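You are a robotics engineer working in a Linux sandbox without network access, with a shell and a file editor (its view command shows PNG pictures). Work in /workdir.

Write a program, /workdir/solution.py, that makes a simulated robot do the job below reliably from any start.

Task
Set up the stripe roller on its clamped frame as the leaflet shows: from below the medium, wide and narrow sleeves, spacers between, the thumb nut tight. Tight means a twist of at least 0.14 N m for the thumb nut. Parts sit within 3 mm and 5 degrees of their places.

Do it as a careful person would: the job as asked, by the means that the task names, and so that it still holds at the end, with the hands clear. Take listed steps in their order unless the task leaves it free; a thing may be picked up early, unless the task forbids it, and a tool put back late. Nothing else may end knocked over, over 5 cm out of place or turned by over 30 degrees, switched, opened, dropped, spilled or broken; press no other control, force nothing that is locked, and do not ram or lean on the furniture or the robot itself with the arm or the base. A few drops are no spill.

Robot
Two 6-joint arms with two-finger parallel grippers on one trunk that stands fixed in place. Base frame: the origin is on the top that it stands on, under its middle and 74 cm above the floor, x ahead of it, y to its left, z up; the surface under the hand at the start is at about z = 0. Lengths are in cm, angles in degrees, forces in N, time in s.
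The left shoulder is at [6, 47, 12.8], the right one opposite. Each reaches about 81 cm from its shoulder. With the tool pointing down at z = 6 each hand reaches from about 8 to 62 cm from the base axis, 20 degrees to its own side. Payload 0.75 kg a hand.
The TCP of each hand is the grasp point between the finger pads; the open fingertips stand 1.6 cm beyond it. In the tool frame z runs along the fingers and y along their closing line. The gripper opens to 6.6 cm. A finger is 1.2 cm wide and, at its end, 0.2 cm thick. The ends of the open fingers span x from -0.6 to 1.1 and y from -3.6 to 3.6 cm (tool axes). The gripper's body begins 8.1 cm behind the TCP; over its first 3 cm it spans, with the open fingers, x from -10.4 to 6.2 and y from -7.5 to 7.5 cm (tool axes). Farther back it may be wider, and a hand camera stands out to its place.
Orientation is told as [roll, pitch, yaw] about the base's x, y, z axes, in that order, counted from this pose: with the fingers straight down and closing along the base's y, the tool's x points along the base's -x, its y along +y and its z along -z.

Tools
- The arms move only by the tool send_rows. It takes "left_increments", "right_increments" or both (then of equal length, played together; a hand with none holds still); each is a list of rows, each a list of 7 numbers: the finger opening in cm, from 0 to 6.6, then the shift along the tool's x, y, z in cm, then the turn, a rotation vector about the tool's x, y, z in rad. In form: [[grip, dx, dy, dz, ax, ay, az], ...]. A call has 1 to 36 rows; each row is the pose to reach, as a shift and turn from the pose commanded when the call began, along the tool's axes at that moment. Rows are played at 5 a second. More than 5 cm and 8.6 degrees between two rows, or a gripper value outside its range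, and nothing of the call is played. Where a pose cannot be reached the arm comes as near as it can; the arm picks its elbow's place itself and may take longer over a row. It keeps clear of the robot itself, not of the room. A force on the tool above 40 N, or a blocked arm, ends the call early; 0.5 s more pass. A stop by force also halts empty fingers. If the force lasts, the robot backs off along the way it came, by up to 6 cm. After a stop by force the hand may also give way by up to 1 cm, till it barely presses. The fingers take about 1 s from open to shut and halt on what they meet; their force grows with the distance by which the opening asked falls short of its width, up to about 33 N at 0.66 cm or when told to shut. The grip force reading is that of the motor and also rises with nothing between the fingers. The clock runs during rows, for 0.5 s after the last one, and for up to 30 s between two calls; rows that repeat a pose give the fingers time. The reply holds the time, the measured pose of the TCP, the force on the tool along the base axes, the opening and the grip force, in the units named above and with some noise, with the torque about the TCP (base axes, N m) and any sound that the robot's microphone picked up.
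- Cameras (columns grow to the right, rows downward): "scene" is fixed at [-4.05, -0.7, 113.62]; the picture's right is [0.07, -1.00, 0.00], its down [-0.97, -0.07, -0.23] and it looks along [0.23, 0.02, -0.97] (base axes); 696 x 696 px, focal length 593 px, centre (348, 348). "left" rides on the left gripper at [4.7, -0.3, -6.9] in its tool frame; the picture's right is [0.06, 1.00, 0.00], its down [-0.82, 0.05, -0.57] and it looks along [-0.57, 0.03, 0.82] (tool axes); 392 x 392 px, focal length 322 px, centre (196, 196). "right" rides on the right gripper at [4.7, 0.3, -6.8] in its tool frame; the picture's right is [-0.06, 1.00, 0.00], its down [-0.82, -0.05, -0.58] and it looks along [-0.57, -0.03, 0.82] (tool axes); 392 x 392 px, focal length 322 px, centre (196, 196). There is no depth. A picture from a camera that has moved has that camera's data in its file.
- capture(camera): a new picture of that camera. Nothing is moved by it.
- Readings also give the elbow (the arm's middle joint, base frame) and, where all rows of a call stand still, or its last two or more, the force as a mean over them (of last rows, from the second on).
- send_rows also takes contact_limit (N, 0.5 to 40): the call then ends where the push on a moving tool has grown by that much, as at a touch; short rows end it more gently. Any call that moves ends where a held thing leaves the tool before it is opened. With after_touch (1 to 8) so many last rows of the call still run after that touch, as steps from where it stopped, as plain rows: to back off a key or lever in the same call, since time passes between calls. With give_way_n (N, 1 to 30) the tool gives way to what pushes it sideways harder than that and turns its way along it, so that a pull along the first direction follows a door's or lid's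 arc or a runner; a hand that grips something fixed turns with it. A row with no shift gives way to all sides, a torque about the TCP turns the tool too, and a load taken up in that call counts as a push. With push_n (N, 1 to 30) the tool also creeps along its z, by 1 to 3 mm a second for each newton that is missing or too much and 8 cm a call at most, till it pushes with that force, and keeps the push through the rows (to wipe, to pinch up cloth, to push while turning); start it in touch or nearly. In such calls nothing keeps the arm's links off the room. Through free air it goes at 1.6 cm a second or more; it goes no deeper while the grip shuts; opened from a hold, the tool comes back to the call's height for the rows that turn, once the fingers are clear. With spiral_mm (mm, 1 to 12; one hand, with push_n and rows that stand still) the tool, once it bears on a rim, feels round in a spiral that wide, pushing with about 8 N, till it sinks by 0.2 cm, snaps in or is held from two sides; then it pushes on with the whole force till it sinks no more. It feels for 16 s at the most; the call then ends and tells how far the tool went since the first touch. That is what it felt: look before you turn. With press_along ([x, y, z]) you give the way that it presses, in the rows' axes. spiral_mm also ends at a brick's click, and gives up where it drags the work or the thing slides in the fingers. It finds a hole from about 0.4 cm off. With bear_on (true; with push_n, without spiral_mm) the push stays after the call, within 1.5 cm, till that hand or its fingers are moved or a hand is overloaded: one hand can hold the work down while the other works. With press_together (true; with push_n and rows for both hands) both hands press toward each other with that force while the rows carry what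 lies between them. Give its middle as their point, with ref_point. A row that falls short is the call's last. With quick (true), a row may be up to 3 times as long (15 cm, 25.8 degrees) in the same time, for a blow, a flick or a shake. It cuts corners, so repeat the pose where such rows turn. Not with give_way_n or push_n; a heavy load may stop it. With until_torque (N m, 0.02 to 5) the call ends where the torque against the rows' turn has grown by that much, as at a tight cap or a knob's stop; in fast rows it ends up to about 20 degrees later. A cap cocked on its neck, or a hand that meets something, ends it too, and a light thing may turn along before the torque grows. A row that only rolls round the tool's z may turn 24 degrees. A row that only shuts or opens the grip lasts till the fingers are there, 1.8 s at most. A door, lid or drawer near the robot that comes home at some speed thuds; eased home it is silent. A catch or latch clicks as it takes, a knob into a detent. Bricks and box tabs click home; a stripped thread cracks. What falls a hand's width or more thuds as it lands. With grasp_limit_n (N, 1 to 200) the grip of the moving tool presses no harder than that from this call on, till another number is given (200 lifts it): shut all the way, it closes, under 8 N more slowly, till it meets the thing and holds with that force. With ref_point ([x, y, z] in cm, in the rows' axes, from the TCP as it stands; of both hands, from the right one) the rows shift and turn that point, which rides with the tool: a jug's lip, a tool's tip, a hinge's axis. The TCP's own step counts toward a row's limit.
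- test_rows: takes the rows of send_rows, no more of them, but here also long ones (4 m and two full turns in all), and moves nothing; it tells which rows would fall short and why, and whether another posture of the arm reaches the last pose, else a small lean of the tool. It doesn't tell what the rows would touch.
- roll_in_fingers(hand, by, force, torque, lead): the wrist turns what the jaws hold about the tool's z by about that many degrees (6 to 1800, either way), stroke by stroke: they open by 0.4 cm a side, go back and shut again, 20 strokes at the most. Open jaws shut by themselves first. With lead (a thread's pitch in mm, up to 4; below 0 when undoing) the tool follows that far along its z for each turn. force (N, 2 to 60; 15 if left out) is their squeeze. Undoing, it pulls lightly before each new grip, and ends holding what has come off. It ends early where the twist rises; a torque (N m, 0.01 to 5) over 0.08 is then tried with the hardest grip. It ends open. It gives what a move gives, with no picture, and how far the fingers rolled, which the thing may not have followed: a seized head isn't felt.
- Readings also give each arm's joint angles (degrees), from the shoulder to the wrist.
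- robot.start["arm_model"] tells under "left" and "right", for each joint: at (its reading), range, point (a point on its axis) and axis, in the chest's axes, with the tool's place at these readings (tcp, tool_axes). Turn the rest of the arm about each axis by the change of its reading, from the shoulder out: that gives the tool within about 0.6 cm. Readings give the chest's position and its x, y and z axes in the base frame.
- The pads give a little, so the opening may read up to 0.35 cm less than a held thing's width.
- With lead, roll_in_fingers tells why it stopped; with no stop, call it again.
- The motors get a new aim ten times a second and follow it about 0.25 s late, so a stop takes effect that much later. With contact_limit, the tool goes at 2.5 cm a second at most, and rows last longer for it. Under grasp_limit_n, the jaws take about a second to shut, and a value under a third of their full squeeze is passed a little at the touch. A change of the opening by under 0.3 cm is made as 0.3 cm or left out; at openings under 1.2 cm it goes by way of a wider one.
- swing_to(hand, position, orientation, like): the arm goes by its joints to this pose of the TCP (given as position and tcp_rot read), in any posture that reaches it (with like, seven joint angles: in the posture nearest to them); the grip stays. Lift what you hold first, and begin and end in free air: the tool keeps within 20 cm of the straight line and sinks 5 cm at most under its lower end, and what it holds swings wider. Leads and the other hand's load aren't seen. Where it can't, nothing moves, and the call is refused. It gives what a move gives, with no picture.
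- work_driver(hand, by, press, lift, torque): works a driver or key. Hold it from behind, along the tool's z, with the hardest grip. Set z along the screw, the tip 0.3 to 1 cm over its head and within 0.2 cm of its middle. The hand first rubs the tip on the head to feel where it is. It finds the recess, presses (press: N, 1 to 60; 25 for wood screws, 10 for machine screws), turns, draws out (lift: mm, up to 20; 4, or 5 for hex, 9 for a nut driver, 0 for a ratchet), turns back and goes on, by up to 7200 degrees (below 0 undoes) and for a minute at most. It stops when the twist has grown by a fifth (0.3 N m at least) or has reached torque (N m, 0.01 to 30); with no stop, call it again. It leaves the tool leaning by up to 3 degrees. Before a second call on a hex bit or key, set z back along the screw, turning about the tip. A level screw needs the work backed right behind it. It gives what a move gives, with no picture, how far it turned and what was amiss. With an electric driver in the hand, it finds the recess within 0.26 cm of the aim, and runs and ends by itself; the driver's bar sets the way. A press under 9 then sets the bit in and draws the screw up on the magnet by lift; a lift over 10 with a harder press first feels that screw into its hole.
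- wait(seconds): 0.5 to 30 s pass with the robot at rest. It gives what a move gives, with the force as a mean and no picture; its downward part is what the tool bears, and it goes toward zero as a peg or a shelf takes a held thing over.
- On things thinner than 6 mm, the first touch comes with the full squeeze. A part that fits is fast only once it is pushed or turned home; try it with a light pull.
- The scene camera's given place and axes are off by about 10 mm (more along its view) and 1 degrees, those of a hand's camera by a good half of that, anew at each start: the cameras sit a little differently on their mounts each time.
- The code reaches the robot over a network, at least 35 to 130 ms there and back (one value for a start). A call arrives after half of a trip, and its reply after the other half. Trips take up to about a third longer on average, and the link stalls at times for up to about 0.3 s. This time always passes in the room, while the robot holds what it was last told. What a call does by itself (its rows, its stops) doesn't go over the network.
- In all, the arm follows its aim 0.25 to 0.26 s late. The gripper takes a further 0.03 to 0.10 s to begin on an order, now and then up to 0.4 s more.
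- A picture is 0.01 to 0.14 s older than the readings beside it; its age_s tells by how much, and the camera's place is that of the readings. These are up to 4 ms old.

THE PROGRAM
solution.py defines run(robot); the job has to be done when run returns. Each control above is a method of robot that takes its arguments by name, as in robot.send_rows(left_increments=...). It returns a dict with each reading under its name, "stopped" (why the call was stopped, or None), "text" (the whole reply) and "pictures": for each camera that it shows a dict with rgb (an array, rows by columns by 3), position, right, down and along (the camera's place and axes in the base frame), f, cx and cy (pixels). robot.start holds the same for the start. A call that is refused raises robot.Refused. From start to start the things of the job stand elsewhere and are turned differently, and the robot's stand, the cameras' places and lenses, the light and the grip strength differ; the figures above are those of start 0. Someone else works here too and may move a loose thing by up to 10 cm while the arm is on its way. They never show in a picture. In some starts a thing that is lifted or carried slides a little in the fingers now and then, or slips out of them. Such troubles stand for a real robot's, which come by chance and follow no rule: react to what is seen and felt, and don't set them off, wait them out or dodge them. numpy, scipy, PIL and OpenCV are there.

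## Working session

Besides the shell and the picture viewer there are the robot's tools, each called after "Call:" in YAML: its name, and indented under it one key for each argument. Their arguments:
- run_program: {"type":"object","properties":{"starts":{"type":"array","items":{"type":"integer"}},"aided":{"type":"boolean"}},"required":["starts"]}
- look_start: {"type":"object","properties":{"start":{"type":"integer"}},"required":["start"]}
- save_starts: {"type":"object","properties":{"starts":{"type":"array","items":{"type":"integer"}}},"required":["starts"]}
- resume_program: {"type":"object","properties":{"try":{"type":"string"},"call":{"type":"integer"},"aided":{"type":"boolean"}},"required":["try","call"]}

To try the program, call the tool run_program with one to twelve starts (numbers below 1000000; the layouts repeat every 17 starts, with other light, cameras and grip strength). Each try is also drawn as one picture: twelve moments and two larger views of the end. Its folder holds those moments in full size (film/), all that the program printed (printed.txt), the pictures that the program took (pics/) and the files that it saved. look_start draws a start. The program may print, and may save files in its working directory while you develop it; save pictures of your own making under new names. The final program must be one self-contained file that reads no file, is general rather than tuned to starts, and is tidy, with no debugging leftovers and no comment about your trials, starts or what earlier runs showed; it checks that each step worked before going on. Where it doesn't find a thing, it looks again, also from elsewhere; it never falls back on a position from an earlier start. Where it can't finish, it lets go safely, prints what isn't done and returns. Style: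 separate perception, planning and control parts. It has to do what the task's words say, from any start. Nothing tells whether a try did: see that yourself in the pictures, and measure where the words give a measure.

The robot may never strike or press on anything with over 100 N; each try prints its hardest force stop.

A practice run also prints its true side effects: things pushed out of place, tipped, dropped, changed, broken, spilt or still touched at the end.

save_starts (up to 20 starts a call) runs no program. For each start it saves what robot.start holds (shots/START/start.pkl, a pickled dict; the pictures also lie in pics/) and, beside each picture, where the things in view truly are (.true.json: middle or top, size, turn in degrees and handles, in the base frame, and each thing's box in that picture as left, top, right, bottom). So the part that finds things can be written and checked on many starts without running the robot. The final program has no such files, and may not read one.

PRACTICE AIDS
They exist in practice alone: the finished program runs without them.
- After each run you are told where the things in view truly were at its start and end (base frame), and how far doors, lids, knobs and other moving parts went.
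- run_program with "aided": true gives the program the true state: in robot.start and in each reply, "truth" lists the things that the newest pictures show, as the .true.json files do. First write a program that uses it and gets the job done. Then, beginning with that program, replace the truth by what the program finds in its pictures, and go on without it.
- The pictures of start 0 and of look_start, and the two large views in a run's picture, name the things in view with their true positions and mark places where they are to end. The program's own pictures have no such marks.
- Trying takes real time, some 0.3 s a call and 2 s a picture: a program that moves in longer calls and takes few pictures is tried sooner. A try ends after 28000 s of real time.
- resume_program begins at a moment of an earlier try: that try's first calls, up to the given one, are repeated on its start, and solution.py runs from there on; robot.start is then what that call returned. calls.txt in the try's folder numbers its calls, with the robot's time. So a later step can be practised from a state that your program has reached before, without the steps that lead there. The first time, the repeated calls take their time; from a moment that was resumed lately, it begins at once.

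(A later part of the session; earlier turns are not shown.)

View /workdir/dev/s.png

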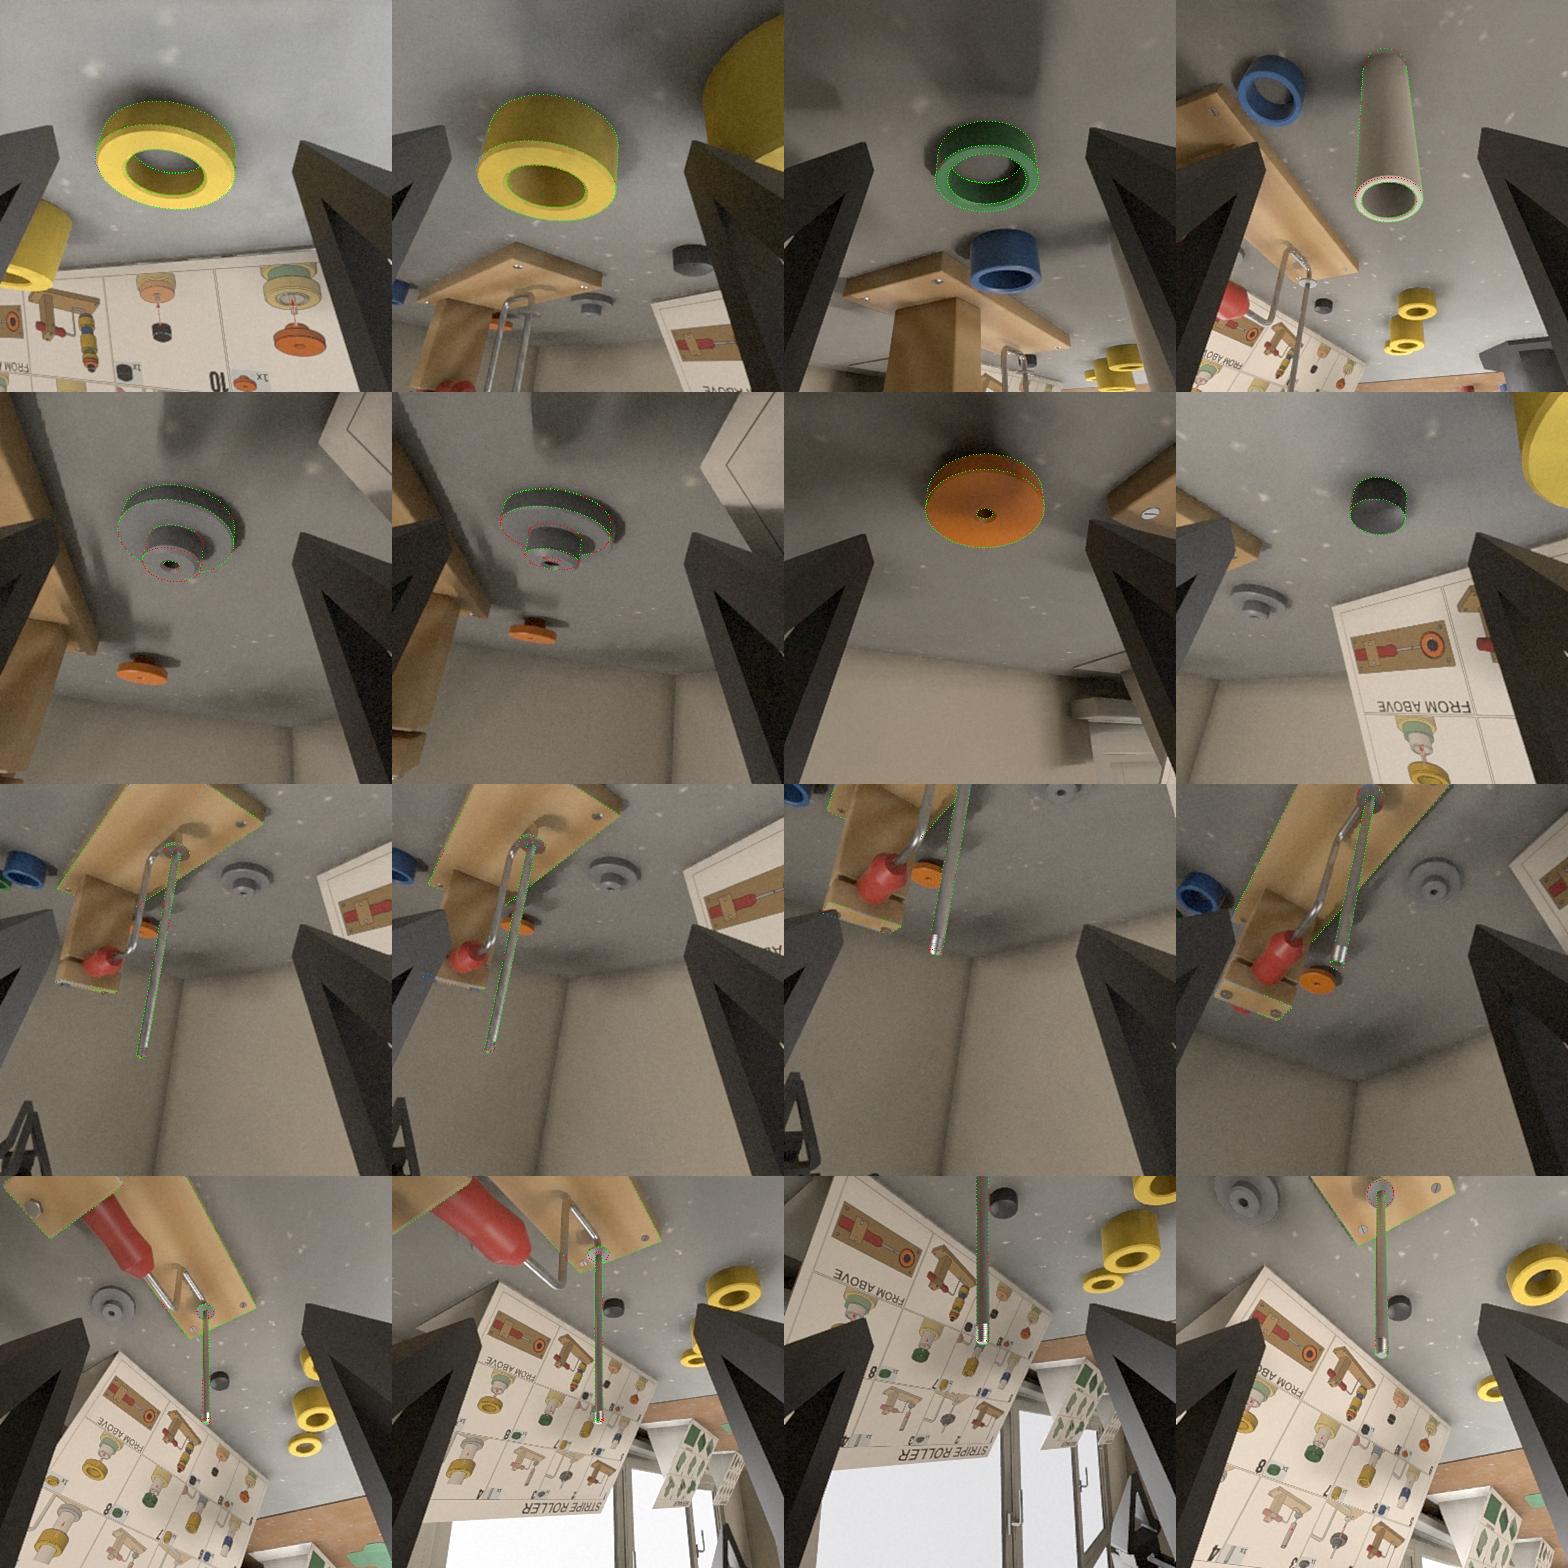

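```bash
cd /workdir; ls -la . dev dev/src runs; cat dev/build.py; cat dev/src/10_geometry.py dev/src/20_things.py
```

```text
.:
total 36
drwxr-xr-x  7 agent agent 4096 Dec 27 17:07 .
drwxr-xr-x 22 root  root  4096 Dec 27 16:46 ..
drwxr-xr-x  4 agent agent 4096 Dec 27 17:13 dev
drwxr-xr-x  2 agent agent 4096 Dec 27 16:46 pics
drwxr-xr-x  7 agent agent 4096 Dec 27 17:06 runs
drwxr-xr-x 19 agent agent 4096 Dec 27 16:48 shots
-rw-r--r--  1 agent agent 2469 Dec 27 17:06 solution.py
drwxr-xr-x  3 agent agent 4096 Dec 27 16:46 start0

dev:
total 15340
drwxr-xr-x 4 agent agent    4096 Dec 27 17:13 .
drwxr-xr-x 7 agent agent    4096 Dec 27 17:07 ..
drwxr-xr-x 2 agent agent    4096 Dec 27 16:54 __pycache__
-rw-r--r-- 1 agent agent    1342 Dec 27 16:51 base0.py
-rw-r--r-- 1 agent agent     313 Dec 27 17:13 build.py
-rw-r--r-- 1 agent agent    1467 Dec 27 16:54 cal1.py
-rw-r--r-- 1 agent agent    2183 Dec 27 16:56 cal2.py
-rw-r--r-- 1 agent agent    2375 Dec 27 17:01 cal3.py
-rw-r--r-- 1 agent agent    2729 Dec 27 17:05 cal4.py
-rw-r--r-- 1 agent agent    4168 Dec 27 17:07 cal5.py
-rw-r--r-- 1 agent agent 5995959 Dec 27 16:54 cams0.pkl
-rw-r--r-- 1 agent agent    1642 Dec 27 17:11 col.py
-rw-r--r-- 1 agent agent    7738 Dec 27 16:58 fit0.py
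-rw-r--r-- 1 agent agent    3867 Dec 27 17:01 fit1.py
-rw-r--r-- 1 agent agent  892090 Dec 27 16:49 leaf.png
-rw-r--r-- 1 agent agent 2602496 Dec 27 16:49 m0.png
-rw-r--r-- 1 agent agent 2225232 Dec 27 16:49 m1.png
-rw-r--r-- 1 agent agent    1004 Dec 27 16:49 mont.py
-rw-r--r-- 1 agent agent 3867117 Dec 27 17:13 s.png
-rw-r--r-- 1 agent agent     906 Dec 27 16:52 sheet.py
-rw-r--r-- 1 agent agent   25993 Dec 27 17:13 sol.py
drwxr-xr-x 2 agent agent    4096 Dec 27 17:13 src
-rw-r--r-- 1 agent agent    1660 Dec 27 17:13 t1.py
-rw-r--r-- 1 agent agent    1161 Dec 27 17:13 viz.py
-rw-r--r-- 1 agent agent     903 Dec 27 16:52 zoom.py

dev/src:
total 40
drwxr-xr-x 2 agent agent  4096 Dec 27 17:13 .
drwxr-xr-x 4 agent agent  4096 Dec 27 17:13 ..
-rw-r--r-- 1 agent agent  2524 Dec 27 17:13 10_geometry.py
-rw-r--r-- 1 agent agent  4539 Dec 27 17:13 20_things.py
-rw-r--r-- 1 agent agent 18932 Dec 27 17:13 30_vision.py

runs:
total 28
drwxr-xr-x 7 agent agent 4096 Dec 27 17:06 .
drwxr-xr-x 7 agent agent 4096 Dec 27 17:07 ..
drwxr-xr-x 3 agent agent 4096 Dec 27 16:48 002_start1
drwxr-xr-x 4 agent agent 4096 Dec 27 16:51 003_start0
drwxr-xr-x 4 agent agent 4096 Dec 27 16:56 004_start0
drwxr-xr-x 4 agent agent 4096 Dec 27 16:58 005_start0
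drwxr-xr-x 4 agent agent 4096 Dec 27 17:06 006_start0
import glob,sys
src=''.join(open(f).read() for f in sorted(glob.glob('/workdir/dev/src/*.py'))).rstrip()+'\n'
open('/workdir/dev/sol.py','w').write(src)
if len(sys.argv)>1:
    extra=''.join(open('/workdir/dev/'+f).read() for f in sys.argv[1:] if f!='final')
    open('/workdir/solution.py','w').write(src+extra)
"""Set up the stripe roller on its clamped frame.

The scene camera finds the parts. One hand picks each of them, guided by its own
camera, and threads it on while the other hand's camera watches from the side.
Lengths are in cm and angles in radians, unless a name says otherwise.
"""
from dataclasses import dataclass, field, replace
from functools import cached_property
from itertools import product

import cv2
import numpy as np
from scipy.spatial.transform import Rotation

# ======================================================================== geometry

UP = np.array([0.0, 0.0, 1.0])
DEG = np.pi / 180
FINGERS_DOWN = np.diag([-1.0, 1.0, -1.0])


def unit(v):
    return v / np.maximum(np.linalg.norm(v, axis=-1, keepdims=True), 1e-12)


def turn(rotvec):
    return Rotation.from_rotvec(rotvec).as_matrix()


def turn_vector(matrix):
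    return Rotation.from_matrix(matrix).as_rotvec()


def turn_onto(a, b):
    """The smallest rotation that takes direction a to direction b."""
    normal = np.cross(a, b)
    return turn(unit(normal) * np.arctan2(np.linalg.norm(normal), a @ b))


def angle_between(a, b):
    return float(np.arctan2(np.linalg.norm(np.cross(a, b)), a @ b))


def heading(azimuth):
    return np.array([np.cos(azimuth), np.sin(azimuth), 0.0])


def tool_axes(azimuth, tilt):
    """Fingers leaning from straight down towards the azimuth, closing level."""
    return turn(UP * azimuth) @ turn([0, -tilt, 0]) @ FINGERS_DOWN


def box_corners(low, high):
    return np.array(list(product(*zip(low, high))), float)


class Pose:
    """A rigid placement: origin p and axes R (columns)."""

    def __init__(self, p=(0, 0, 0), R=None):
        self.p = np.array(p, float)
        self.R = np.eye(3) if R is None else R

    @property
    def axis(self):
        return self.R[:, 2]

    def __matmul__(self, other):
        return Pose(self.place(other.p), self.R @ other.R)

    def inverse(self):
        return Pose(-self.p @ self.R, self.R.T)

    def place(self, points):
        return np.asarray(points, float) @ self.R.T + self.p

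    def local(self, points):
        return (np.asarray(points, float) - self.p) @ self.R

    def shifted(self, shift):
        return Pose(self.p + shift, self.R)

    def turned(self, rotation, centre):
        return Pose(centre + rotation @ (self.p - centre), rotation @ self.R)

    def towards(self, other, share):
        spin = turn(share * turn_vector(other.R @ self.R.T))
        return Pose(self.p + share * (other.p - self.p), spin @ self.R)


# ======================================================================== the things

def chamfered(*corners):
    """Section of a turned body from (radius, height, chamfer) corners, anticlockwise."""
    points = np.array(corners, float)
    section = []
    for i, (r, h, cut) in enumerate(points):
        here = np.array([r, h])
        ends = (points[i - 1, :2], points[(i + 1) % len(points), :2])
        section += [here + cut * unit(end - here) for end in ends] if cut else [here]
    return np.array(section)


def ring(bore, radius, height, inner_cut, outer_cut):
    return chamfered((bore, 0, inner_cut), (radius, 0, outer_cut),
                     (radius, height, outer_cut), (bore, height, inner_cut))


@dataclass(frozen=True, eq=False)
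class Part:
    """A turned part. Its origin is the middle of the face that is lowest on the roller."""
    name: str
    colour: str
    section: np.ndarray
    seat: float            # height of its origin on the finished roller
    entry: float           # height at which it meets what it has to fit
    grip_width: float
    grip_height: float     # height of the fingertips' middle over its origin

    @property
    def radius(self):
        return self.section[:, 0].max()

    @property
    def height(self):
        return self.section[:, 1].max()


WASHER_TOP, ROD_TIP, ROD_RADIUS = 4.27, 18.9, 0.3
FLANGE, BOSS, TUBE_LENGTH = 0.9, 1.2, 12.0
TUBE_FOOT = WASHER_TOP + FLANGE
TUBE_TOP = TUBE_FOOT + TUBE_LENGTH

CAP_SECTION = chamfered((0.33, 0, 0.12), (2.4, 0, 0.08), (2.4, FLANGE, 0.08), (1.17, FLANGE, 0),
                        (1.17, FLANGE + BOSS, 0.1), (0.33, FLANGE + BOSS, 0.12))
UPPER_CAP_SECTION = (CAP_SECTION * [1, -1] + [0, FLANGE + BOSS])[::-1]


def sleeve(name, height, seat):
    return Part(name, "yellow", ring(1.53, 2.7, height, 0.12, 0.17), seat, TUBE_TOP, 5.4,
                max(0.6, height / 2 - 0.6))


def spacer(name, colour, height, seat):
    return Part(name, colour, ring(1.53, 2.0, height, 0.12, 0.08), seat, TUBE_TOP, 4.0,
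                max(0.6, height / 2 - 0.4))


GREY_CAP = Part("grey end cap", "grey", CAP_SECTION, WASHER_TOP, ROD_TIP, 2.34, 1.45)
TUBE = Part("core tube", "white", ring(1.2, 1.5, TUBE_LENGTH, 0.04, 0.04),
            TUBE_FOOT, TUBE_FOOT + BOSS, 3.0, 8.6)
MEDIUM = sleeve("medium sleeve", 2.5, TUBE_FOOT)
BLUE = spacer("blue spacer", "blue", 2.4, MEDIUM.seat + MEDIUM.height)
WIDE = sleeve("wide sleeve", 4.2, BLUE.seat + BLUE.height)
GREEN = spacer("green spacer", "green", 1.4, WIDE.seat + WIDE.height)
NARROW = sleeve("narrow sleeve", 1.4, GREEN.seat + GREEN.height)
ORANGE_CAP = Part("orange end cap", "orange", UPPER_CAP_SECTION, TUBE_TOP - BOSS, ROD_TIP, 4.8, 1.45)
NUT = Part("thumb nut", "black", chamfered((0, 0, 0), (1.4, 0, 0.12), (1.4, 1.6, 0.12), (0, 1.6, 0)),
           TUBE_TOP + FLANGE, ROD_TIP, 2.8, 0.45)
LEAFLET_ORDER = (GREY_CAP, TUBE, MEDIUM, BLUE, WIDE, GREEN, NARROW, ORANGE_CAP, NUT)
SLEEVES = (MEDIUM, WIDE, NARROW)

# The frame: origin on the table under the rod, handle along -y. Boxes are (low, high).
ROD_SECTION = chamfered((0, WASHER_TOP, 0), (ROD_RADIUS, WASHER_TOP, 0),
                        (ROD_RADIUS, ROD_TIP, 0.07), (0, ROD_TIP, 0))
WASHER_SECTION = ring(0, 0.9, 0.15, 0, 0) + [0, WASHER_TOP - 0.15]
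BOARD = ((-4.5, -22.0, 0.0), (4.5, 4.0, 1.6))
POST = ((-3.0, -18.0, 1.6), (3.0, -14.5, 13.3))
HANDLE = ((-1.4, -21.4, 9.75), (1.4, -8.8, 12.55))
WIRES = (((-0.3, -5.3, 2.0), (0.3, -4.7, 11.45)), ((-0.3, -9.0, 10.85), (0.3, -4.7, 11.45)),
         ((-0.3, -5.0, 2.0), (0.3, 0.3, 2.9)))

# The leaflet is a tent: origin at the middle of its front foot, x towards its back.
LEAFLET_HALF_WIDTH, LEAFLET_DEPTH, LEAFLET_RIDGE = 21.0, 19.3, (9.65, 26.5)

# The hand, in tool axes.
OPEN = 6.6
FINGERTIP = np.array([0.34, 0.0, 1.6])
HAND_BOXES = (((-2.5, -7.5, -11.3), (3.5, 7.5, -8.1)),        # rail
              ((3.5, -0.8, -11.3), (6.2, 0.8, -8.6)),         # bracket
              ((-10.4, -2.3, -14.5), (-3.0, 2.3, -10.0)),     # block on the far side
              ((-2.8, -2.8, -23.0), (2.8, 2.8, -11.3)))       # wrist


def finger_slice(side, width, back):
    """Near-inner, far-inner, far-outer and near-outer corner of a finger, `back` behind its tip."""
    near, far = 0.84 + 0.19 * back, -0.16 - 0.367 * back
    inner = width / 2 + 0.1 * back
    outer = width / 2 + 0.134 + min(0.47 * back, 2.0 + 0.04 * back)
    return np.array([[x, side * y, FINGERTIP[2] - back]
                     for x, y in ((near, inner), (far, inner), (far, outer), (near, outer))])
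```

```bash
cd /workdir; cat dev/src/30_vision.py; cat dev/viz.py dev/zoom.py dev/sheet.py dev/base0.py
```

```text
# ======================================================================== perception: pictures

# hue, hue tolerance (degrees) and least saturation after white balance
HUES = {"yellow": (48, 9, 0.45), "orange": (22, 6, 0.62), "blue": (220, 20, 0.3),
        "green": (133, 30, 0.25), "red": (2, 9, 0.45), "wood": (32, 7, 0.33)}


def ramp(x, low, high):
    return np.clip((x - low) / (high - low), 0, 1)


def lookup(image, uv):
    """Bilinear samples of an image at points of any leading shape; zero outside it."""
    flat = uv.reshape(len(uv), -1, 2).astype(np.float32)
    return cv2.remap(image, flat, None, cv2.INTER_LINEAR).reshape(uv.shape[:-1] + image.shape[2:])


def camera_pose(picture):
    left, _, right = np.linalg.svd(np.column_stack([picture[k] for k in ("right", "down", "along")]))
    return Pose(picture["position"], left @ right)


class View:
    """A picture, its camera's pose, and the pixels that something in front makes useless."""

    def __init__(self, picture, pose=None):
        self.rgb = np.asarray(picture["rgb"], np.float32)
        self.pose = pose or camera_pose(picture)
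        self.f = picture["f"]
        self.centre = np.array([picture["cx"], picture["cy"]]) - 0.5
        self.clear = np.zeros(self.rgb.shape[:2], np.float32)
        self.clear[3:-3, 3:-3] = 1
        self._colours = {}

    def project(self, points):
        q = self.pose.local(points)
        return self.f * q[..., :2] / np.maximum(q[..., 2:], 0.5) + self.centre

    def on_level(self, uv, height):
        """Where the rays through pixels meet a level plane."""
        uv = np.asarray(uv, float)
        rays = np.concatenate([(uv - self.centre) / self.f, np.ones_like(uv[..., :1])], -1) @ self.pose.R.T
        return self.pose.p + rays * (height - self.pose.p[2]) / np.minimum(rays[..., 2:], -1e-3)

    def without(self, hulls, margin=2):
        """The same view with the outlines of some convex bodies (corner lists) masked."""
        other = object.__new__(View)
        other.__dict__.update(self.__dict__, clear=self.clear.copy())
        for corners in hulls:
            corners = corners[self.pose.local(corners)[:, 2] > 0.5]
            if len(corners) > 2:
                outline = cv2.convexHull(np.round(self.project(corners)).astype(np.int32))
                cv2.fillConvexPoly(other.clear, outline, 0)
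                cv2.polylines(other.clear, [outline], True, 0, 2 * margin + 1)
        return other

    @cached_property
    def channels(self):
        """Brightness and two colour differences, on a scale with even noise."""
        r, g, b = np.moveaxis(np.sqrt(self.rgb + 8), 2, 0)
        return cv2.GaussianBlur(np.dstack([(r + g + b) / 3, 0.8 * (r - g), 0.8 * b - 0.4 * (r + g)]),
                                (0, 0), 0.7)

    @cached_property
    def edges(self):
        """Edge direction as a doubled angle, of length near 1 on a clear edge."""
        gx = cv2.Sobel(self.channels, cv2.CV_32F, 1, 0) / 8
        gy = cv2.Sobel(self.channels, cv2.CV_32F, 0, 1) / 8
        xx, xy, yy = (gx * gx).sum(2), (gx * gy).sum(2), (gy * gy).sum(2)
        return np.dstack([xx - yy, 2 * xy]) / (xx + yy + 0.04)[..., None]

    @cached_property
    def hsv(self):
        """Hue, saturation and value, with the commonest dull colour as grey of value 1."""
        smooth = cv2.GaussianBlur(self.rgb, (0, 0), 0.9) + 2
        value = smooth.max(2)
        dull = (smooth.min(2) > 0.68 * value) & (value > 50) & (value < 235)
        if dull.sum() < 100:
            dull[:] = True
        cast = np.median(smooth[dull] / smooth[dull].mean(1, keepdims=True), 0)
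        return cv2.cvtColor((smooth / cast / np.median(value[dull])).astype(np.float32), cv2.COLOR_RGB2HSV)

    def colour(self, name):
        """How well each pixel suits a colour, from 0 to 1."""
        if name not in self._colours:
            hue, saturation, value = np.moveaxis(self.hsv, 2, 0)
            dull = 1 - ramp(saturation, 0.25, 0.4)
            if name in HUES:
                middle, tolerance, least = HUES[name]
                off = np.abs((hue - middle + 180) % 360 - 180)
                suits = (1 - ramp(off, 0.7 * tolerance, 1.3 * tolerance)) * ramp(saturation, least - 0.1, least + 0.05)
            elif name == "black":
                suits = (1 - ramp(value, 0.55, 1.0)) * (1 - ramp(saturation, 0.4, 0.55))
            elif name == "white":
                suits = dull * ramp(value, 0.45, 1.3)
            elif name == "paper":
                suits = dull * ramp(value, 1.2, 1.6)
            else:
                suits = dull * ramp(value, 0.15, 0.4)
            self._colours[name] = suits.astype(np.float32)
        return self._colours[name]


# ======================================================================== perception: shapes

class Shape:
    """Turned bodies on one axis, boxes, and loose straight edges, in their own frame."""

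    def __init__(self, bodies=(), boxes=(), lines=(), patches=()):
        self.bodies = bodies      # (section, colour or None)
        self.boxes = boxes        # only hide things
        self.lines = lines        # (start, end)
        self.patches = patches    # (points, colour)

    def hides(self, eye, points):
        """Which points the shape hides from the eye."""
        ray = points - eye
        ray = np.where(np.abs(ray) < 1e-9, 1e-9, ray)
        reach = 1 - 0.06 / np.linalg.norm(ray, axis=1)
        hidden = np.zeros(len(points), bool)
        for low, high in self.boxes:
            t = (np.array([low, high])[:, None] - eye) / ray
            enter, leave = t.min(0).max(1), t.max(0).min(1)
            hidden |= (enter < np.minimum(leave, reach - 0.01)) & (leave > 0)
        if not self.bodies:
            return hidden
        faces = np.vstack([np.hstack([s, np.roll(s, -1, 0)]) for s, _ in self.bodies])
        flat = np.abs(faces[:, 1] - faces[:, 3]) < 1e-6
        a, b, c, rise = (ray[:, :2] ** 2).sum(1), ray[:, :2] @ eye[:2], eye[:2] @ eye[:2], ray[:, 2]
        r0, h0, r1, _ = faces[flat].T[..., None]
        t = (h0 - eye[2]) / rise
        r = np.sqrt(np.maximum(a * t * t + 2 * b * t + c, 0))
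        hidden |= ((t > 0) & (t < reach) & ((r - r0) * (r - r1) < 0)).any(0)
        r0, h0, r1, h1 = faces[~flat].T[..., None]
        slope = (r1 - r0) / (h1 - h0)
        at_eye = r0 + slope * (eye[2] - h0)
        a, b, c = a - (slope * rise) ** 2 + 1e-9, b - at_eye * slope * rise, c - at_eye ** 2
        root = np.sqrt(np.maximum(b * b - a * c, 0))
        for t in ((-b - root) / a, (-b + root) / a):
            h = eye[2] + t * rise
            hidden |= ((root > 0) & (t > 0) & (t < reach) & ((h - h0) * (h - h1) < 0)).any(0)
        return hidden

    def outline(self, eye, f):
        """Visible edge points about 3 px apart: rows of place, direction and weight."""
        rows = []

        def add_line(start, end):
            seen = f * angle_between(start - eye, end - eye)
            count = int(np.clip(seen / 3, 1, 80))
            share = (np.arange(count)[:, None] + 0.5) / count
            rows.append(np.hstack([start + share * (end - start), np.tile([*unit(end - start), 1], (count, 1))]))

        for start, end in self.lines:
            add_line(np.array(start, float), np.array(end, float))
        facing, away = np.arctan2(eye[1], eye[0]), np.hypot(eye[0], eye[1])
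        for section, _ in self.bodies:
            step = np.roll(section, -1, 0) - section
            normal = unit(np.column_stack([step[:, 1], -step[:, 0]]))
            for i, (r, h) in enumerate(section):
                if r <= 0:
                    continue
                count = int(np.clip(2 * r * f / np.hypot(away, eye[2] - h), 12, 120))
                angle = np.arange(count) * 2 * np.pi / count
                to_eye = np.column_stack([away * np.cos(angle) - r, np.full(count, eye[2] - h)])
                before, after = to_eye @ normal[i - 1] > 0, to_eye @ normal[i] > 0
                at_wall = min(abs(normal[i - 1, 1]), abs(normal[i, 1])) < 0.1
                weight = np.where(before != after, 1.0, 0.4 * (before & at_wall))
                cos, sin, zero = np.cos(angle + facing), np.sin(angle + facing), np.zeros(count)
                rows.append(np.column_stack([r * cos, r * sin, zero + h, -sin, cos, zero, weight])[weight > 0])
                if normal[i, 0] > 0.99 and away > r:
                    for side in (-1, 1):
                        foot = r * heading(facing + side * np.arccos(r / away)) + h * UP
                        add_line(foot, foot + step[i, 1] * UP)
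        rows = np.vstack(rows)
        return rows[~self.hides(eye, rows[:, :3])]

    def surface(self, eye):
        """Visible points on the faces, by colour."""
        found = list(self.patches)
        around = np.array([heading(a) for a in np.arange(16) * np.pi / 8])
        for section, colour in self.bodies:
            spots = [a + (b - a) * (k + 0.5) / n for a, b in zip(section, np.roll(section, -1, 0))
                     for n in [int(np.linalg.norm(b - a) / 1.5 + 0.85)] for k in range(n)]
            if colour:
                found.append((np.vstack([r * around + h * UP for r, h in spots if r > 0]), colour))
        return [(points[~self.hides(eye, points)], colour) for points, colour in found]


def loop(corners):
    return list(zip(corners, np.roll(corners, -1, 0)))


def top_of(box):
    return box_corners(*box)[[1, 3, 7, 5]]


def spread(corners, count=5):
    """Points inside a parallelogram."""
    shares = (np.arange(count) + 0.5) / count
    return np.array([corners[0] + u * (corners[1] - corners[0]) + v * (corners[3] - corners[0])
                     for u, v in product(shares, shares)])


def part_shape(part):
    return Shape([(part.section, part.colour)])


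def roller_shape(fitted, with_frame):
    """The rod with the parts that are on it, and if asked the frame around it."""
    bodies = [(ROD_SECTION, None), (WASHER_SECTION, None)]
    bodies += [(part.section + [0, part.seat], part.colour) for part in fitted]
    if not with_frame:
        return Shape(bodies)
    handle = np.array([[0, y, HANDLE[1][2] + 0.02] for y in (-10.5, -11.5, -12.5, -13.5, -19.0, -20.0)])
    return Shape(bodies, (POST, HANDLE), loop(top_of(BOARD)) + loop(top_of(POST)),
                 [(spread(top_of(BOARD)), "wood"), (spread(top_of(POST), 3), "wood"), (handle, "red")])


def leaflet_page():
    (back, high), half = LEAFLET_RIDGE, LEAFLET_HALF_WIDTH
    return np.array([[0, -half, 0], [0, half, 0], [back, half, high], [back, -half, high]], float)


def fingers_shape(width):
    """The edges of both fingers that their own camera sees."""
    lines = []
    for side in (-1, 1):
        tip, near, far = (finger_slice(side, width, back) for back in (0, 2.3, 5.5))
        lines += [(tip[0], tip[1]), (tip[1], far[1]), (tip[3], near[3]), (tip[0], near[0])]
    return Shape(lines=lines)


def finger_hulls(tool, width):
    return [tool.place(np.vstack([finger_slice(side, width, back) for back in (0, 2, 4.5, 6, 7.5)]))
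            for side in (-1, 1)]


# ======================================================================== perception: fitting

@dataclass
class Guess:
    """Where a shape may be: spreads of shift and turn along its own axes, about a pivot."""
    pose: Pose
    shift: tuple
    tilt: float
    spin: float = 0.0
    pivot: tuple = (0, 0, 0)

    @property
    def spreads(self):
        return np.maximum([*np.broadcast_to(self.shift, 3), self.tilt, self.tilt, self.spin], 1e-5)

    def moved(self, x):
        rotation, pivot = turn(x[3:]), np.array(self.pivot, float)
        return self.pose @ Pose(x[:3] + pivot - rotation @ pivot, rotation)


@dataclass
class Fit:
    pose: Pose
    covariance: np.ndarray   # of the pivot's shift and of the turn, in base axes
    pivot: np.ndarray
    support: float           # share of the visible outline that lies on an edge
    colour: float            # how well the faces have their colour
    seen: float              # share of the outline that is in view
    score: float

    def covariance_at(self, point):
        """Covariance of the shift at another point of the shape, and of the turn."""
        carry = np.eye(6)
        carry[:3, 3:] = np.cross(point - self.pivot, np.eye(3))
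        return carry @ self.covariance @ carry.T


def traced(view, shape, pose, pivot, screens):
    """The outline in the picture: own points, weights, pixels, normals, and how a move shifts them."""
    rows = shape.outline(pose.local(view.pose.p), view.f)
    points = pose.place(rows[:, :3])
    keep = view.pose.local(points)[:, 2] > 1
    for other, where in screens:
        keep &= ~other.hides(where.local(view.pose.p), where.local(points))
    rows, points = rows[keep], points[keep]
    uv = view.project(points)
    along = unit(view.project(points + 0.01 * rows[:, 3:6] @ pose.R.T) - uv)
    normal = np.column_stack([-along[:, 1], along[:, 0]])
    depth = view.pose.local(points)[:, 2:]
    pull = np.hstack([normal * view.f, -((uv - view.centre) * normal).sum(1, keepdims=True)]) / depth
    pull = pull @ view.pose.R.T @ pose.R
    return rows[:, :3], rows[:, 6], uv, normal, np.hstack([pull, np.cross(rows[:, :3] - pivot, pull)])


def nearest_edges(view, uv, normal, span):
    """Offset along each normal to the most fitting edge, and that edge's strength."""
    offsets = np.arange(-span - 1, span + 1.25, 0.5)
    across = np.column_stack([normal[:, 1], -normal[:, 0]])
    centres = uv[:, None] + offsets[:, None] * normal[:, None]
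    limit = np.array(view.clear.shape[::-1]) - 1
    values = sum(lookup(view.channels, np.clip(centres + k * across[:, None], 0, limit)) for k in (-1, 0, 1)) / 3
    slope = np.linalg.norm(values[:, 2:] - values[:, :-2], axis=2)
    before, here, after, offsets = slope[:, :-2], slope[:, 1:-1], slope[:, 2:], offsets[2:-2]
    peaks = here * (here >= before) * (here > after)
    best = np.arange(len(uv)), (np.sqrt(peaks) * np.exp(-0.5 * (offsets / span) ** 2)).argmax(1)
    bend = np.minimum(before[best] - 2 * here[best] + after[best], -1e-6)
    return offsets[best[1]] + 0.5 * np.clip(0.5 * (before[best] - after[best]) / bend, -1, 1), peaks[best]


def candidates(view, shape, guess, screens, count, budget):
    """Best moves from a grid over the guess's spread, and the grid's step in pixels."""
    points, weight, uv, normal, jacobian = traced(view, shape, guess.pose, guess.pivot, screens)
    near = np.flatnonzero((np.abs(uv - view.centre) < view.centre + 30).all(1))
    if len(near) < 8:
        return [], 0
    near = near[np.linspace(0, len(near) - 1, min(len(near), 150)).astype(int)]
    points, weight, normal = points[near], weight[near], normal[near]
    scaled = jacobian[near] * guess.spreads
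    power, modes = np.linalg.eigh(scaled.T @ scaled / len(near))
    sizes, step = np.sqrt(np.maximum(power, 1e-9)), 1.5
    while np.prod(2 * np.floor(2.6 * sizes / step) + 1) > budget:
        step *= 1.1
    axes = [np.arange(-n, n + 1) * step / size for size in sizes for n in [int(2.6 * size / step)]]
    grid = np.stack(np.meshgrid(*axes), -1).reshape(-1, 6)
    grid = grid[(grid ** 2).sum(1) < 9]
    moves = grid @ modes.T * guess.spreads
    edges = cv2.GaussianBlur(view.edges * view.clear[..., None], (0, 0), 0.6 * step)
    wanted = np.column_stack([normal[:, 0] ** 2 - normal[:, 1] ** 2, 2 * normal[:, 0] * normal[:, 1]])
    wanted *= weight[:, None] / weight.sum() * max(1.0, 0.5 * step)
    faces = [face for face in shape.surface(guess.pose.local(view.pose.p)) if len(face[0])]
    to_camera, pivot = view.pose.inverse() @ guess.pose, np.array(guess.pivot, float)
    scores = -0.004 * (grid ** 2).sum(1)
    for start in range(0, len(grid), 4000):
        chunk = slice(start, start + 4000)
        spins = (to_camera.R @ turn(moves[chunk, 3:])).astype(np.float32)
        origins = to_camera.place(moves[chunk, :3] + pivot).astype(np.float32)

        def pixels(own):
            q = (own - pivot).astype(np.float32) @ spins.transpose(0, 2, 1) + origins[:, None]
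            return q[..., :2] / np.maximum(q[..., 2:], 0.5) * np.float32(view.f) + view.centre.astype(np.float32)

        scores[chunk] += lookup(edges, pixels(points)).reshape(len(spins), -1) @ wanted.ravel()
        for own, colour in faces:
            suits = lookup(view.colour(colour) * view.clear, pixels(own[::len(own) // 30 + 1]))
            scores[chunk] += 0.4 * suits.mean(1) / len(faces)
    best = []
    for _ in range(count):
        k = scores.argmax()
        if np.isfinite(scores[k]):
            best.append(moves[k])
            scores[np.linalg.norm((grid - grid[k]) * sizes, axis=1) < 1.8 * step] = -np.inf
    return best, step


def refine(view, shape, guess, x, span, screens):
    """Pull the outline onto the picture's edges, starting from move x."""
    prior = np.diag(guess.spreads ** -2.0)
    spans = [s for s in (12, 9, 7, 5, 4, 3, 2.5) if s <= span] + [2, 2, 1.5, 1.5]
    for span in spans:
        pose = guess.moved(x)
        _, weight, uv, normal, jacobian = traced(view, shape, pose, guess.pivot, screens)
        clear = lookup(view.clear, uv) > 0.99 if len(uv) else np.zeros(0, bool)
        if clear.sum() < 8:
            return None
        seen = weight[clear].sum() / weight.sum()
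        weight, jacobian = weight[clear], jacobian[clear]
        offset, strength = nearest_edges(view, uv[clear], normal[clear], span)
        sure = ramp(strength, 0.06, 0.25)
        trust = weight * sure * min(1.0, 60 / weight.sum()) / 0.35 ** 2
        change = np.zeros(6)
        for _ in range(5):
            miss = offset - jacobian @ change
            robust = trust / (1 + (miss / (0.28 * span)) ** 2)
            information = jacobian.T @ (jacobian * robust[:, None]) + prior
            change += np.linalg.solve(information, jacobian.T @ (robust * miss) - prior @ (x + change))
        x = x + change
    pose = guess.moved(x)
    support = float(weight @ (sure * np.exp(-(miss / 1.0) ** 2)) / weight.sum())
    suits = []
    for own, colour in shape.surface(pose.local(view.pose.p)):
        uv = view.project(pose.place(own))
        if len(uv):
            suits += list(lookup(view.colour(colour), uv)[lookup(view.clear, uv) > 0.99])
    colour = float(np.mean(suits)) if suits else 0.5
    to_base = np.kron(np.eye(2), pose.R)
    score = (support + 0.4 * colour) * min(1.0, seen / 0.5) ** 0.25 - 0.004 * x @ prior @ x
    return Fit(pose, to_base @ np.linalg.inv(information) @ to_base.T, pose.place(guess.pivot),
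               support, colour, seen, score)


def fit_shape(view, shape, guess, screens=(), count=4, budget=40000):
    """The best fit of a shape near a guess, or None. Screens are (shape, pose) in front of it."""
    moves, step = candidates(view, shape, guess, screens, count, budget)
    fits = [refine(view, shape, guess, x, 1.5 * step + 1, screens) for x in moves]
    return max(filter(None, fits), key=lambda fit: fit.score, default=None)


import numpy as np, cv2, json
def pic(run,name):
    f=f'/workdir/runs/{run}/pics/{name}'; d=json.load(open(f+'.json')); d['rgb']=cv2.imread(f+'.png')[...,::-1].copy(); return d
def overlay(S,view,items,z=1,gamma=0.7,text='',im=None):
    if im is None: im=cv2.resize((255*(view.rgb[...,::-1]/255)**gamma).astype('u1'),None,fx=z,fy=z,interpolation=cv2.INTER_CUBIC)
    for shape,pose,*scr in items:
        if pose is None: continue
        _,w,uv,n,_=S.traced(view,shape,pose,(0,0,0),scr[0] if scr else ())
        if not len(uv): continue
        cl=S.lookup(view.clear,uv)>.99; off,st=S.nearest_edges(view,uv,n,1.5)
        for p,c,o,s in zip(uv,cl,off,st):
            if abs(p).max()<2000: cv2.circle(im,(int((p[0]+.5)*z),int((p[1]+.5)*z)),0 if z<2 else 1,(255,128,0) if not c else (0,255,0) if s>.12 and abs(o)<.9 else (0,0,255),-1)
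    for i,t in enumerate(text.split('\n')): cv2.putText(im,t,(3,im.shape[0]-6-14*i),0,0.42,(0,255,255),1)
    return im
def grid(ims,out='/workdir/dev/s.png',cols=4):
    ims=list(ims)
    while len(ims)%cols: ims.append(ims[0]*0)
    cv2.imwrite(out,np.vstack([np.hstack(ims[i:i+cols]) for i in range(0,len(ims),cols)]))
import cv2,numpy as np
def crop(f,x,y,w=80,z=6,gain=1.0,grid=True):
    im=cv2.imread(f) if isinstance(f,str) else f
    M=np.array([[z,0,-(x-w/2)*z+ (z-1)/2],[0,z,-(y-w/2)*z+(z-1)/2]],float)
    o=cv2.warpAffine(im,M,(int(w*z),int(w*z)),flags=cv2.INTER_CUBIC)
    o=np.clip(o*float(gain),0,255).astype('u1')
    if grid:
        for k in range(int(np.ceil((x-w/2)/10))*10,int(x+w/2),10):
            u=int((k-(x-w/2))*z+(z-1)/2); cv2.line(o,(u,0),(u,6),(0,255,0)); cv2.putText(o,str(k),(u-10,16),0,0.33,(0,255,0))
        for k in range(int(np.ceil((y-w/2)/10))*10,int(y+w/2),10):
            u=int((k-(y-w/2))*z+(z-1)/2); cv2.line(o,(0,u),(6,u),(0,255,0)); cv2.putText(o,str(k),(8,u+4),0,0.33,(0,255,0))
    return o
def grid(ims,out='/workdir/dev/s.png',cols=3):
    while len(ims)%cols: ims.append(ims[0]*0)
    cv2.imwrite(out,np.vstack([np.hstack(ims[i:i+cols]) for i in range(0,len(ims),cols)]))
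import sys,glob,cv2,numpy as np,os
def sheet(files,out,cols=4,size=392):
    ims=[]
    for f in files:
        im=cv2.imread(f) if isinstance(f,str) else f
        im=cv2.resize(im,(size,size),interpolation=cv2.INTER_AREA if im.shape[0]>size else cv2.INTER_CUBIC)
        if isinstance(f,str): cv2.putText(im,os.path.basename(f)[:-4],(4,16),0,0.5,(0,255,255),1)
        ims.append(im)
    while len(ims)%cols: ims.append(ims[0]*0)
    cv2.imwrite(out,np.vstack([np.hstack(ims[i:i+cols]) for i in range(0,len(ims),cols)]))
if __name__=='__main__':
    d=sys.argv[1]; fs=sorted(glob.glob(d+'/pics/*.png'))
    a=int(sys.argv[2]) if len(sys.argv)>2 else 0; b=int(sys.argv[3]) if len(sys.argv)>3 else 999
    fs=[f for f in fs if a<=int(os.path.basename(f).split('_')[0])<=b]
    sheet(fs,'/workdir/dev/s.png',cols=int(sys.argv[4]) if len(sys.argv)>4 else 4,size=int(sys.argv[5]) if len(sys.argv)>5 else 392)
import numpy as np, pickle, time, os
from scipy.spatial.transform import Rotation as Rot
R0=np.diag([-1.,1,-1])
def rpy2R(r): return Rot.from_euler('xyz',r,degrees=True).as_matrix()@R0
class B:
    def __init__(s,robot):
        s.r=robot; s.last=robot.start; s.log=[]; s.grip={'left':6.6,'right':6.6}
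    def rec(s,tag,rep):
        s.last=rep; s.log.append((tag,rep)); return rep
    def pose(s,h): return np.array(s.last[h+'_position']),rpy2R(s.last[h+'_tcp_rot'])
    def goto(s,h,p,R,step=2.5,tag='',**kw):
        p0,Rm=s.pose(h); d=Rm.T@(np.array(p,float)-p0); w=Rot.from_matrix(Rm.T@R).as_rotvec()
        n=int(min(36,max(1,np.ceil(np.linalg.norm(d)/step),np.ceil(np.degrees(np.linalg.norm(w))/6))))
        rows=[[s.grip[h],*(d*k/n),*(w*k/n)] for k in range(1,n+1)]
        rows=[[float(x) for x in r] for r in rows]
        t=time.time()
        rep=s.rec(('goto',h,tag),s.r.send_rows(**{h+'_increments':rows},**kw))
        p1,R1=s.pose(h)
        print(h,tag,'n',n,'t',rep['time_s'],'err',np.round(p1-p,2),np.round(np.degrees(Rot.from_matrix(R1@R.T).as_rotvec()),1),'F',rep[h+'_force'],rep['stopped'],list(rep['pictures']),round(time.time()-t,1))
        return rep
    def cap(s,c,tag=''):
        rep=s.r.capture(camera=c); s.log.append((('cap',c,tag),rep)); return rep
    def save(s): pickle.dump(s.log,open('log.pkl','wb'))
```

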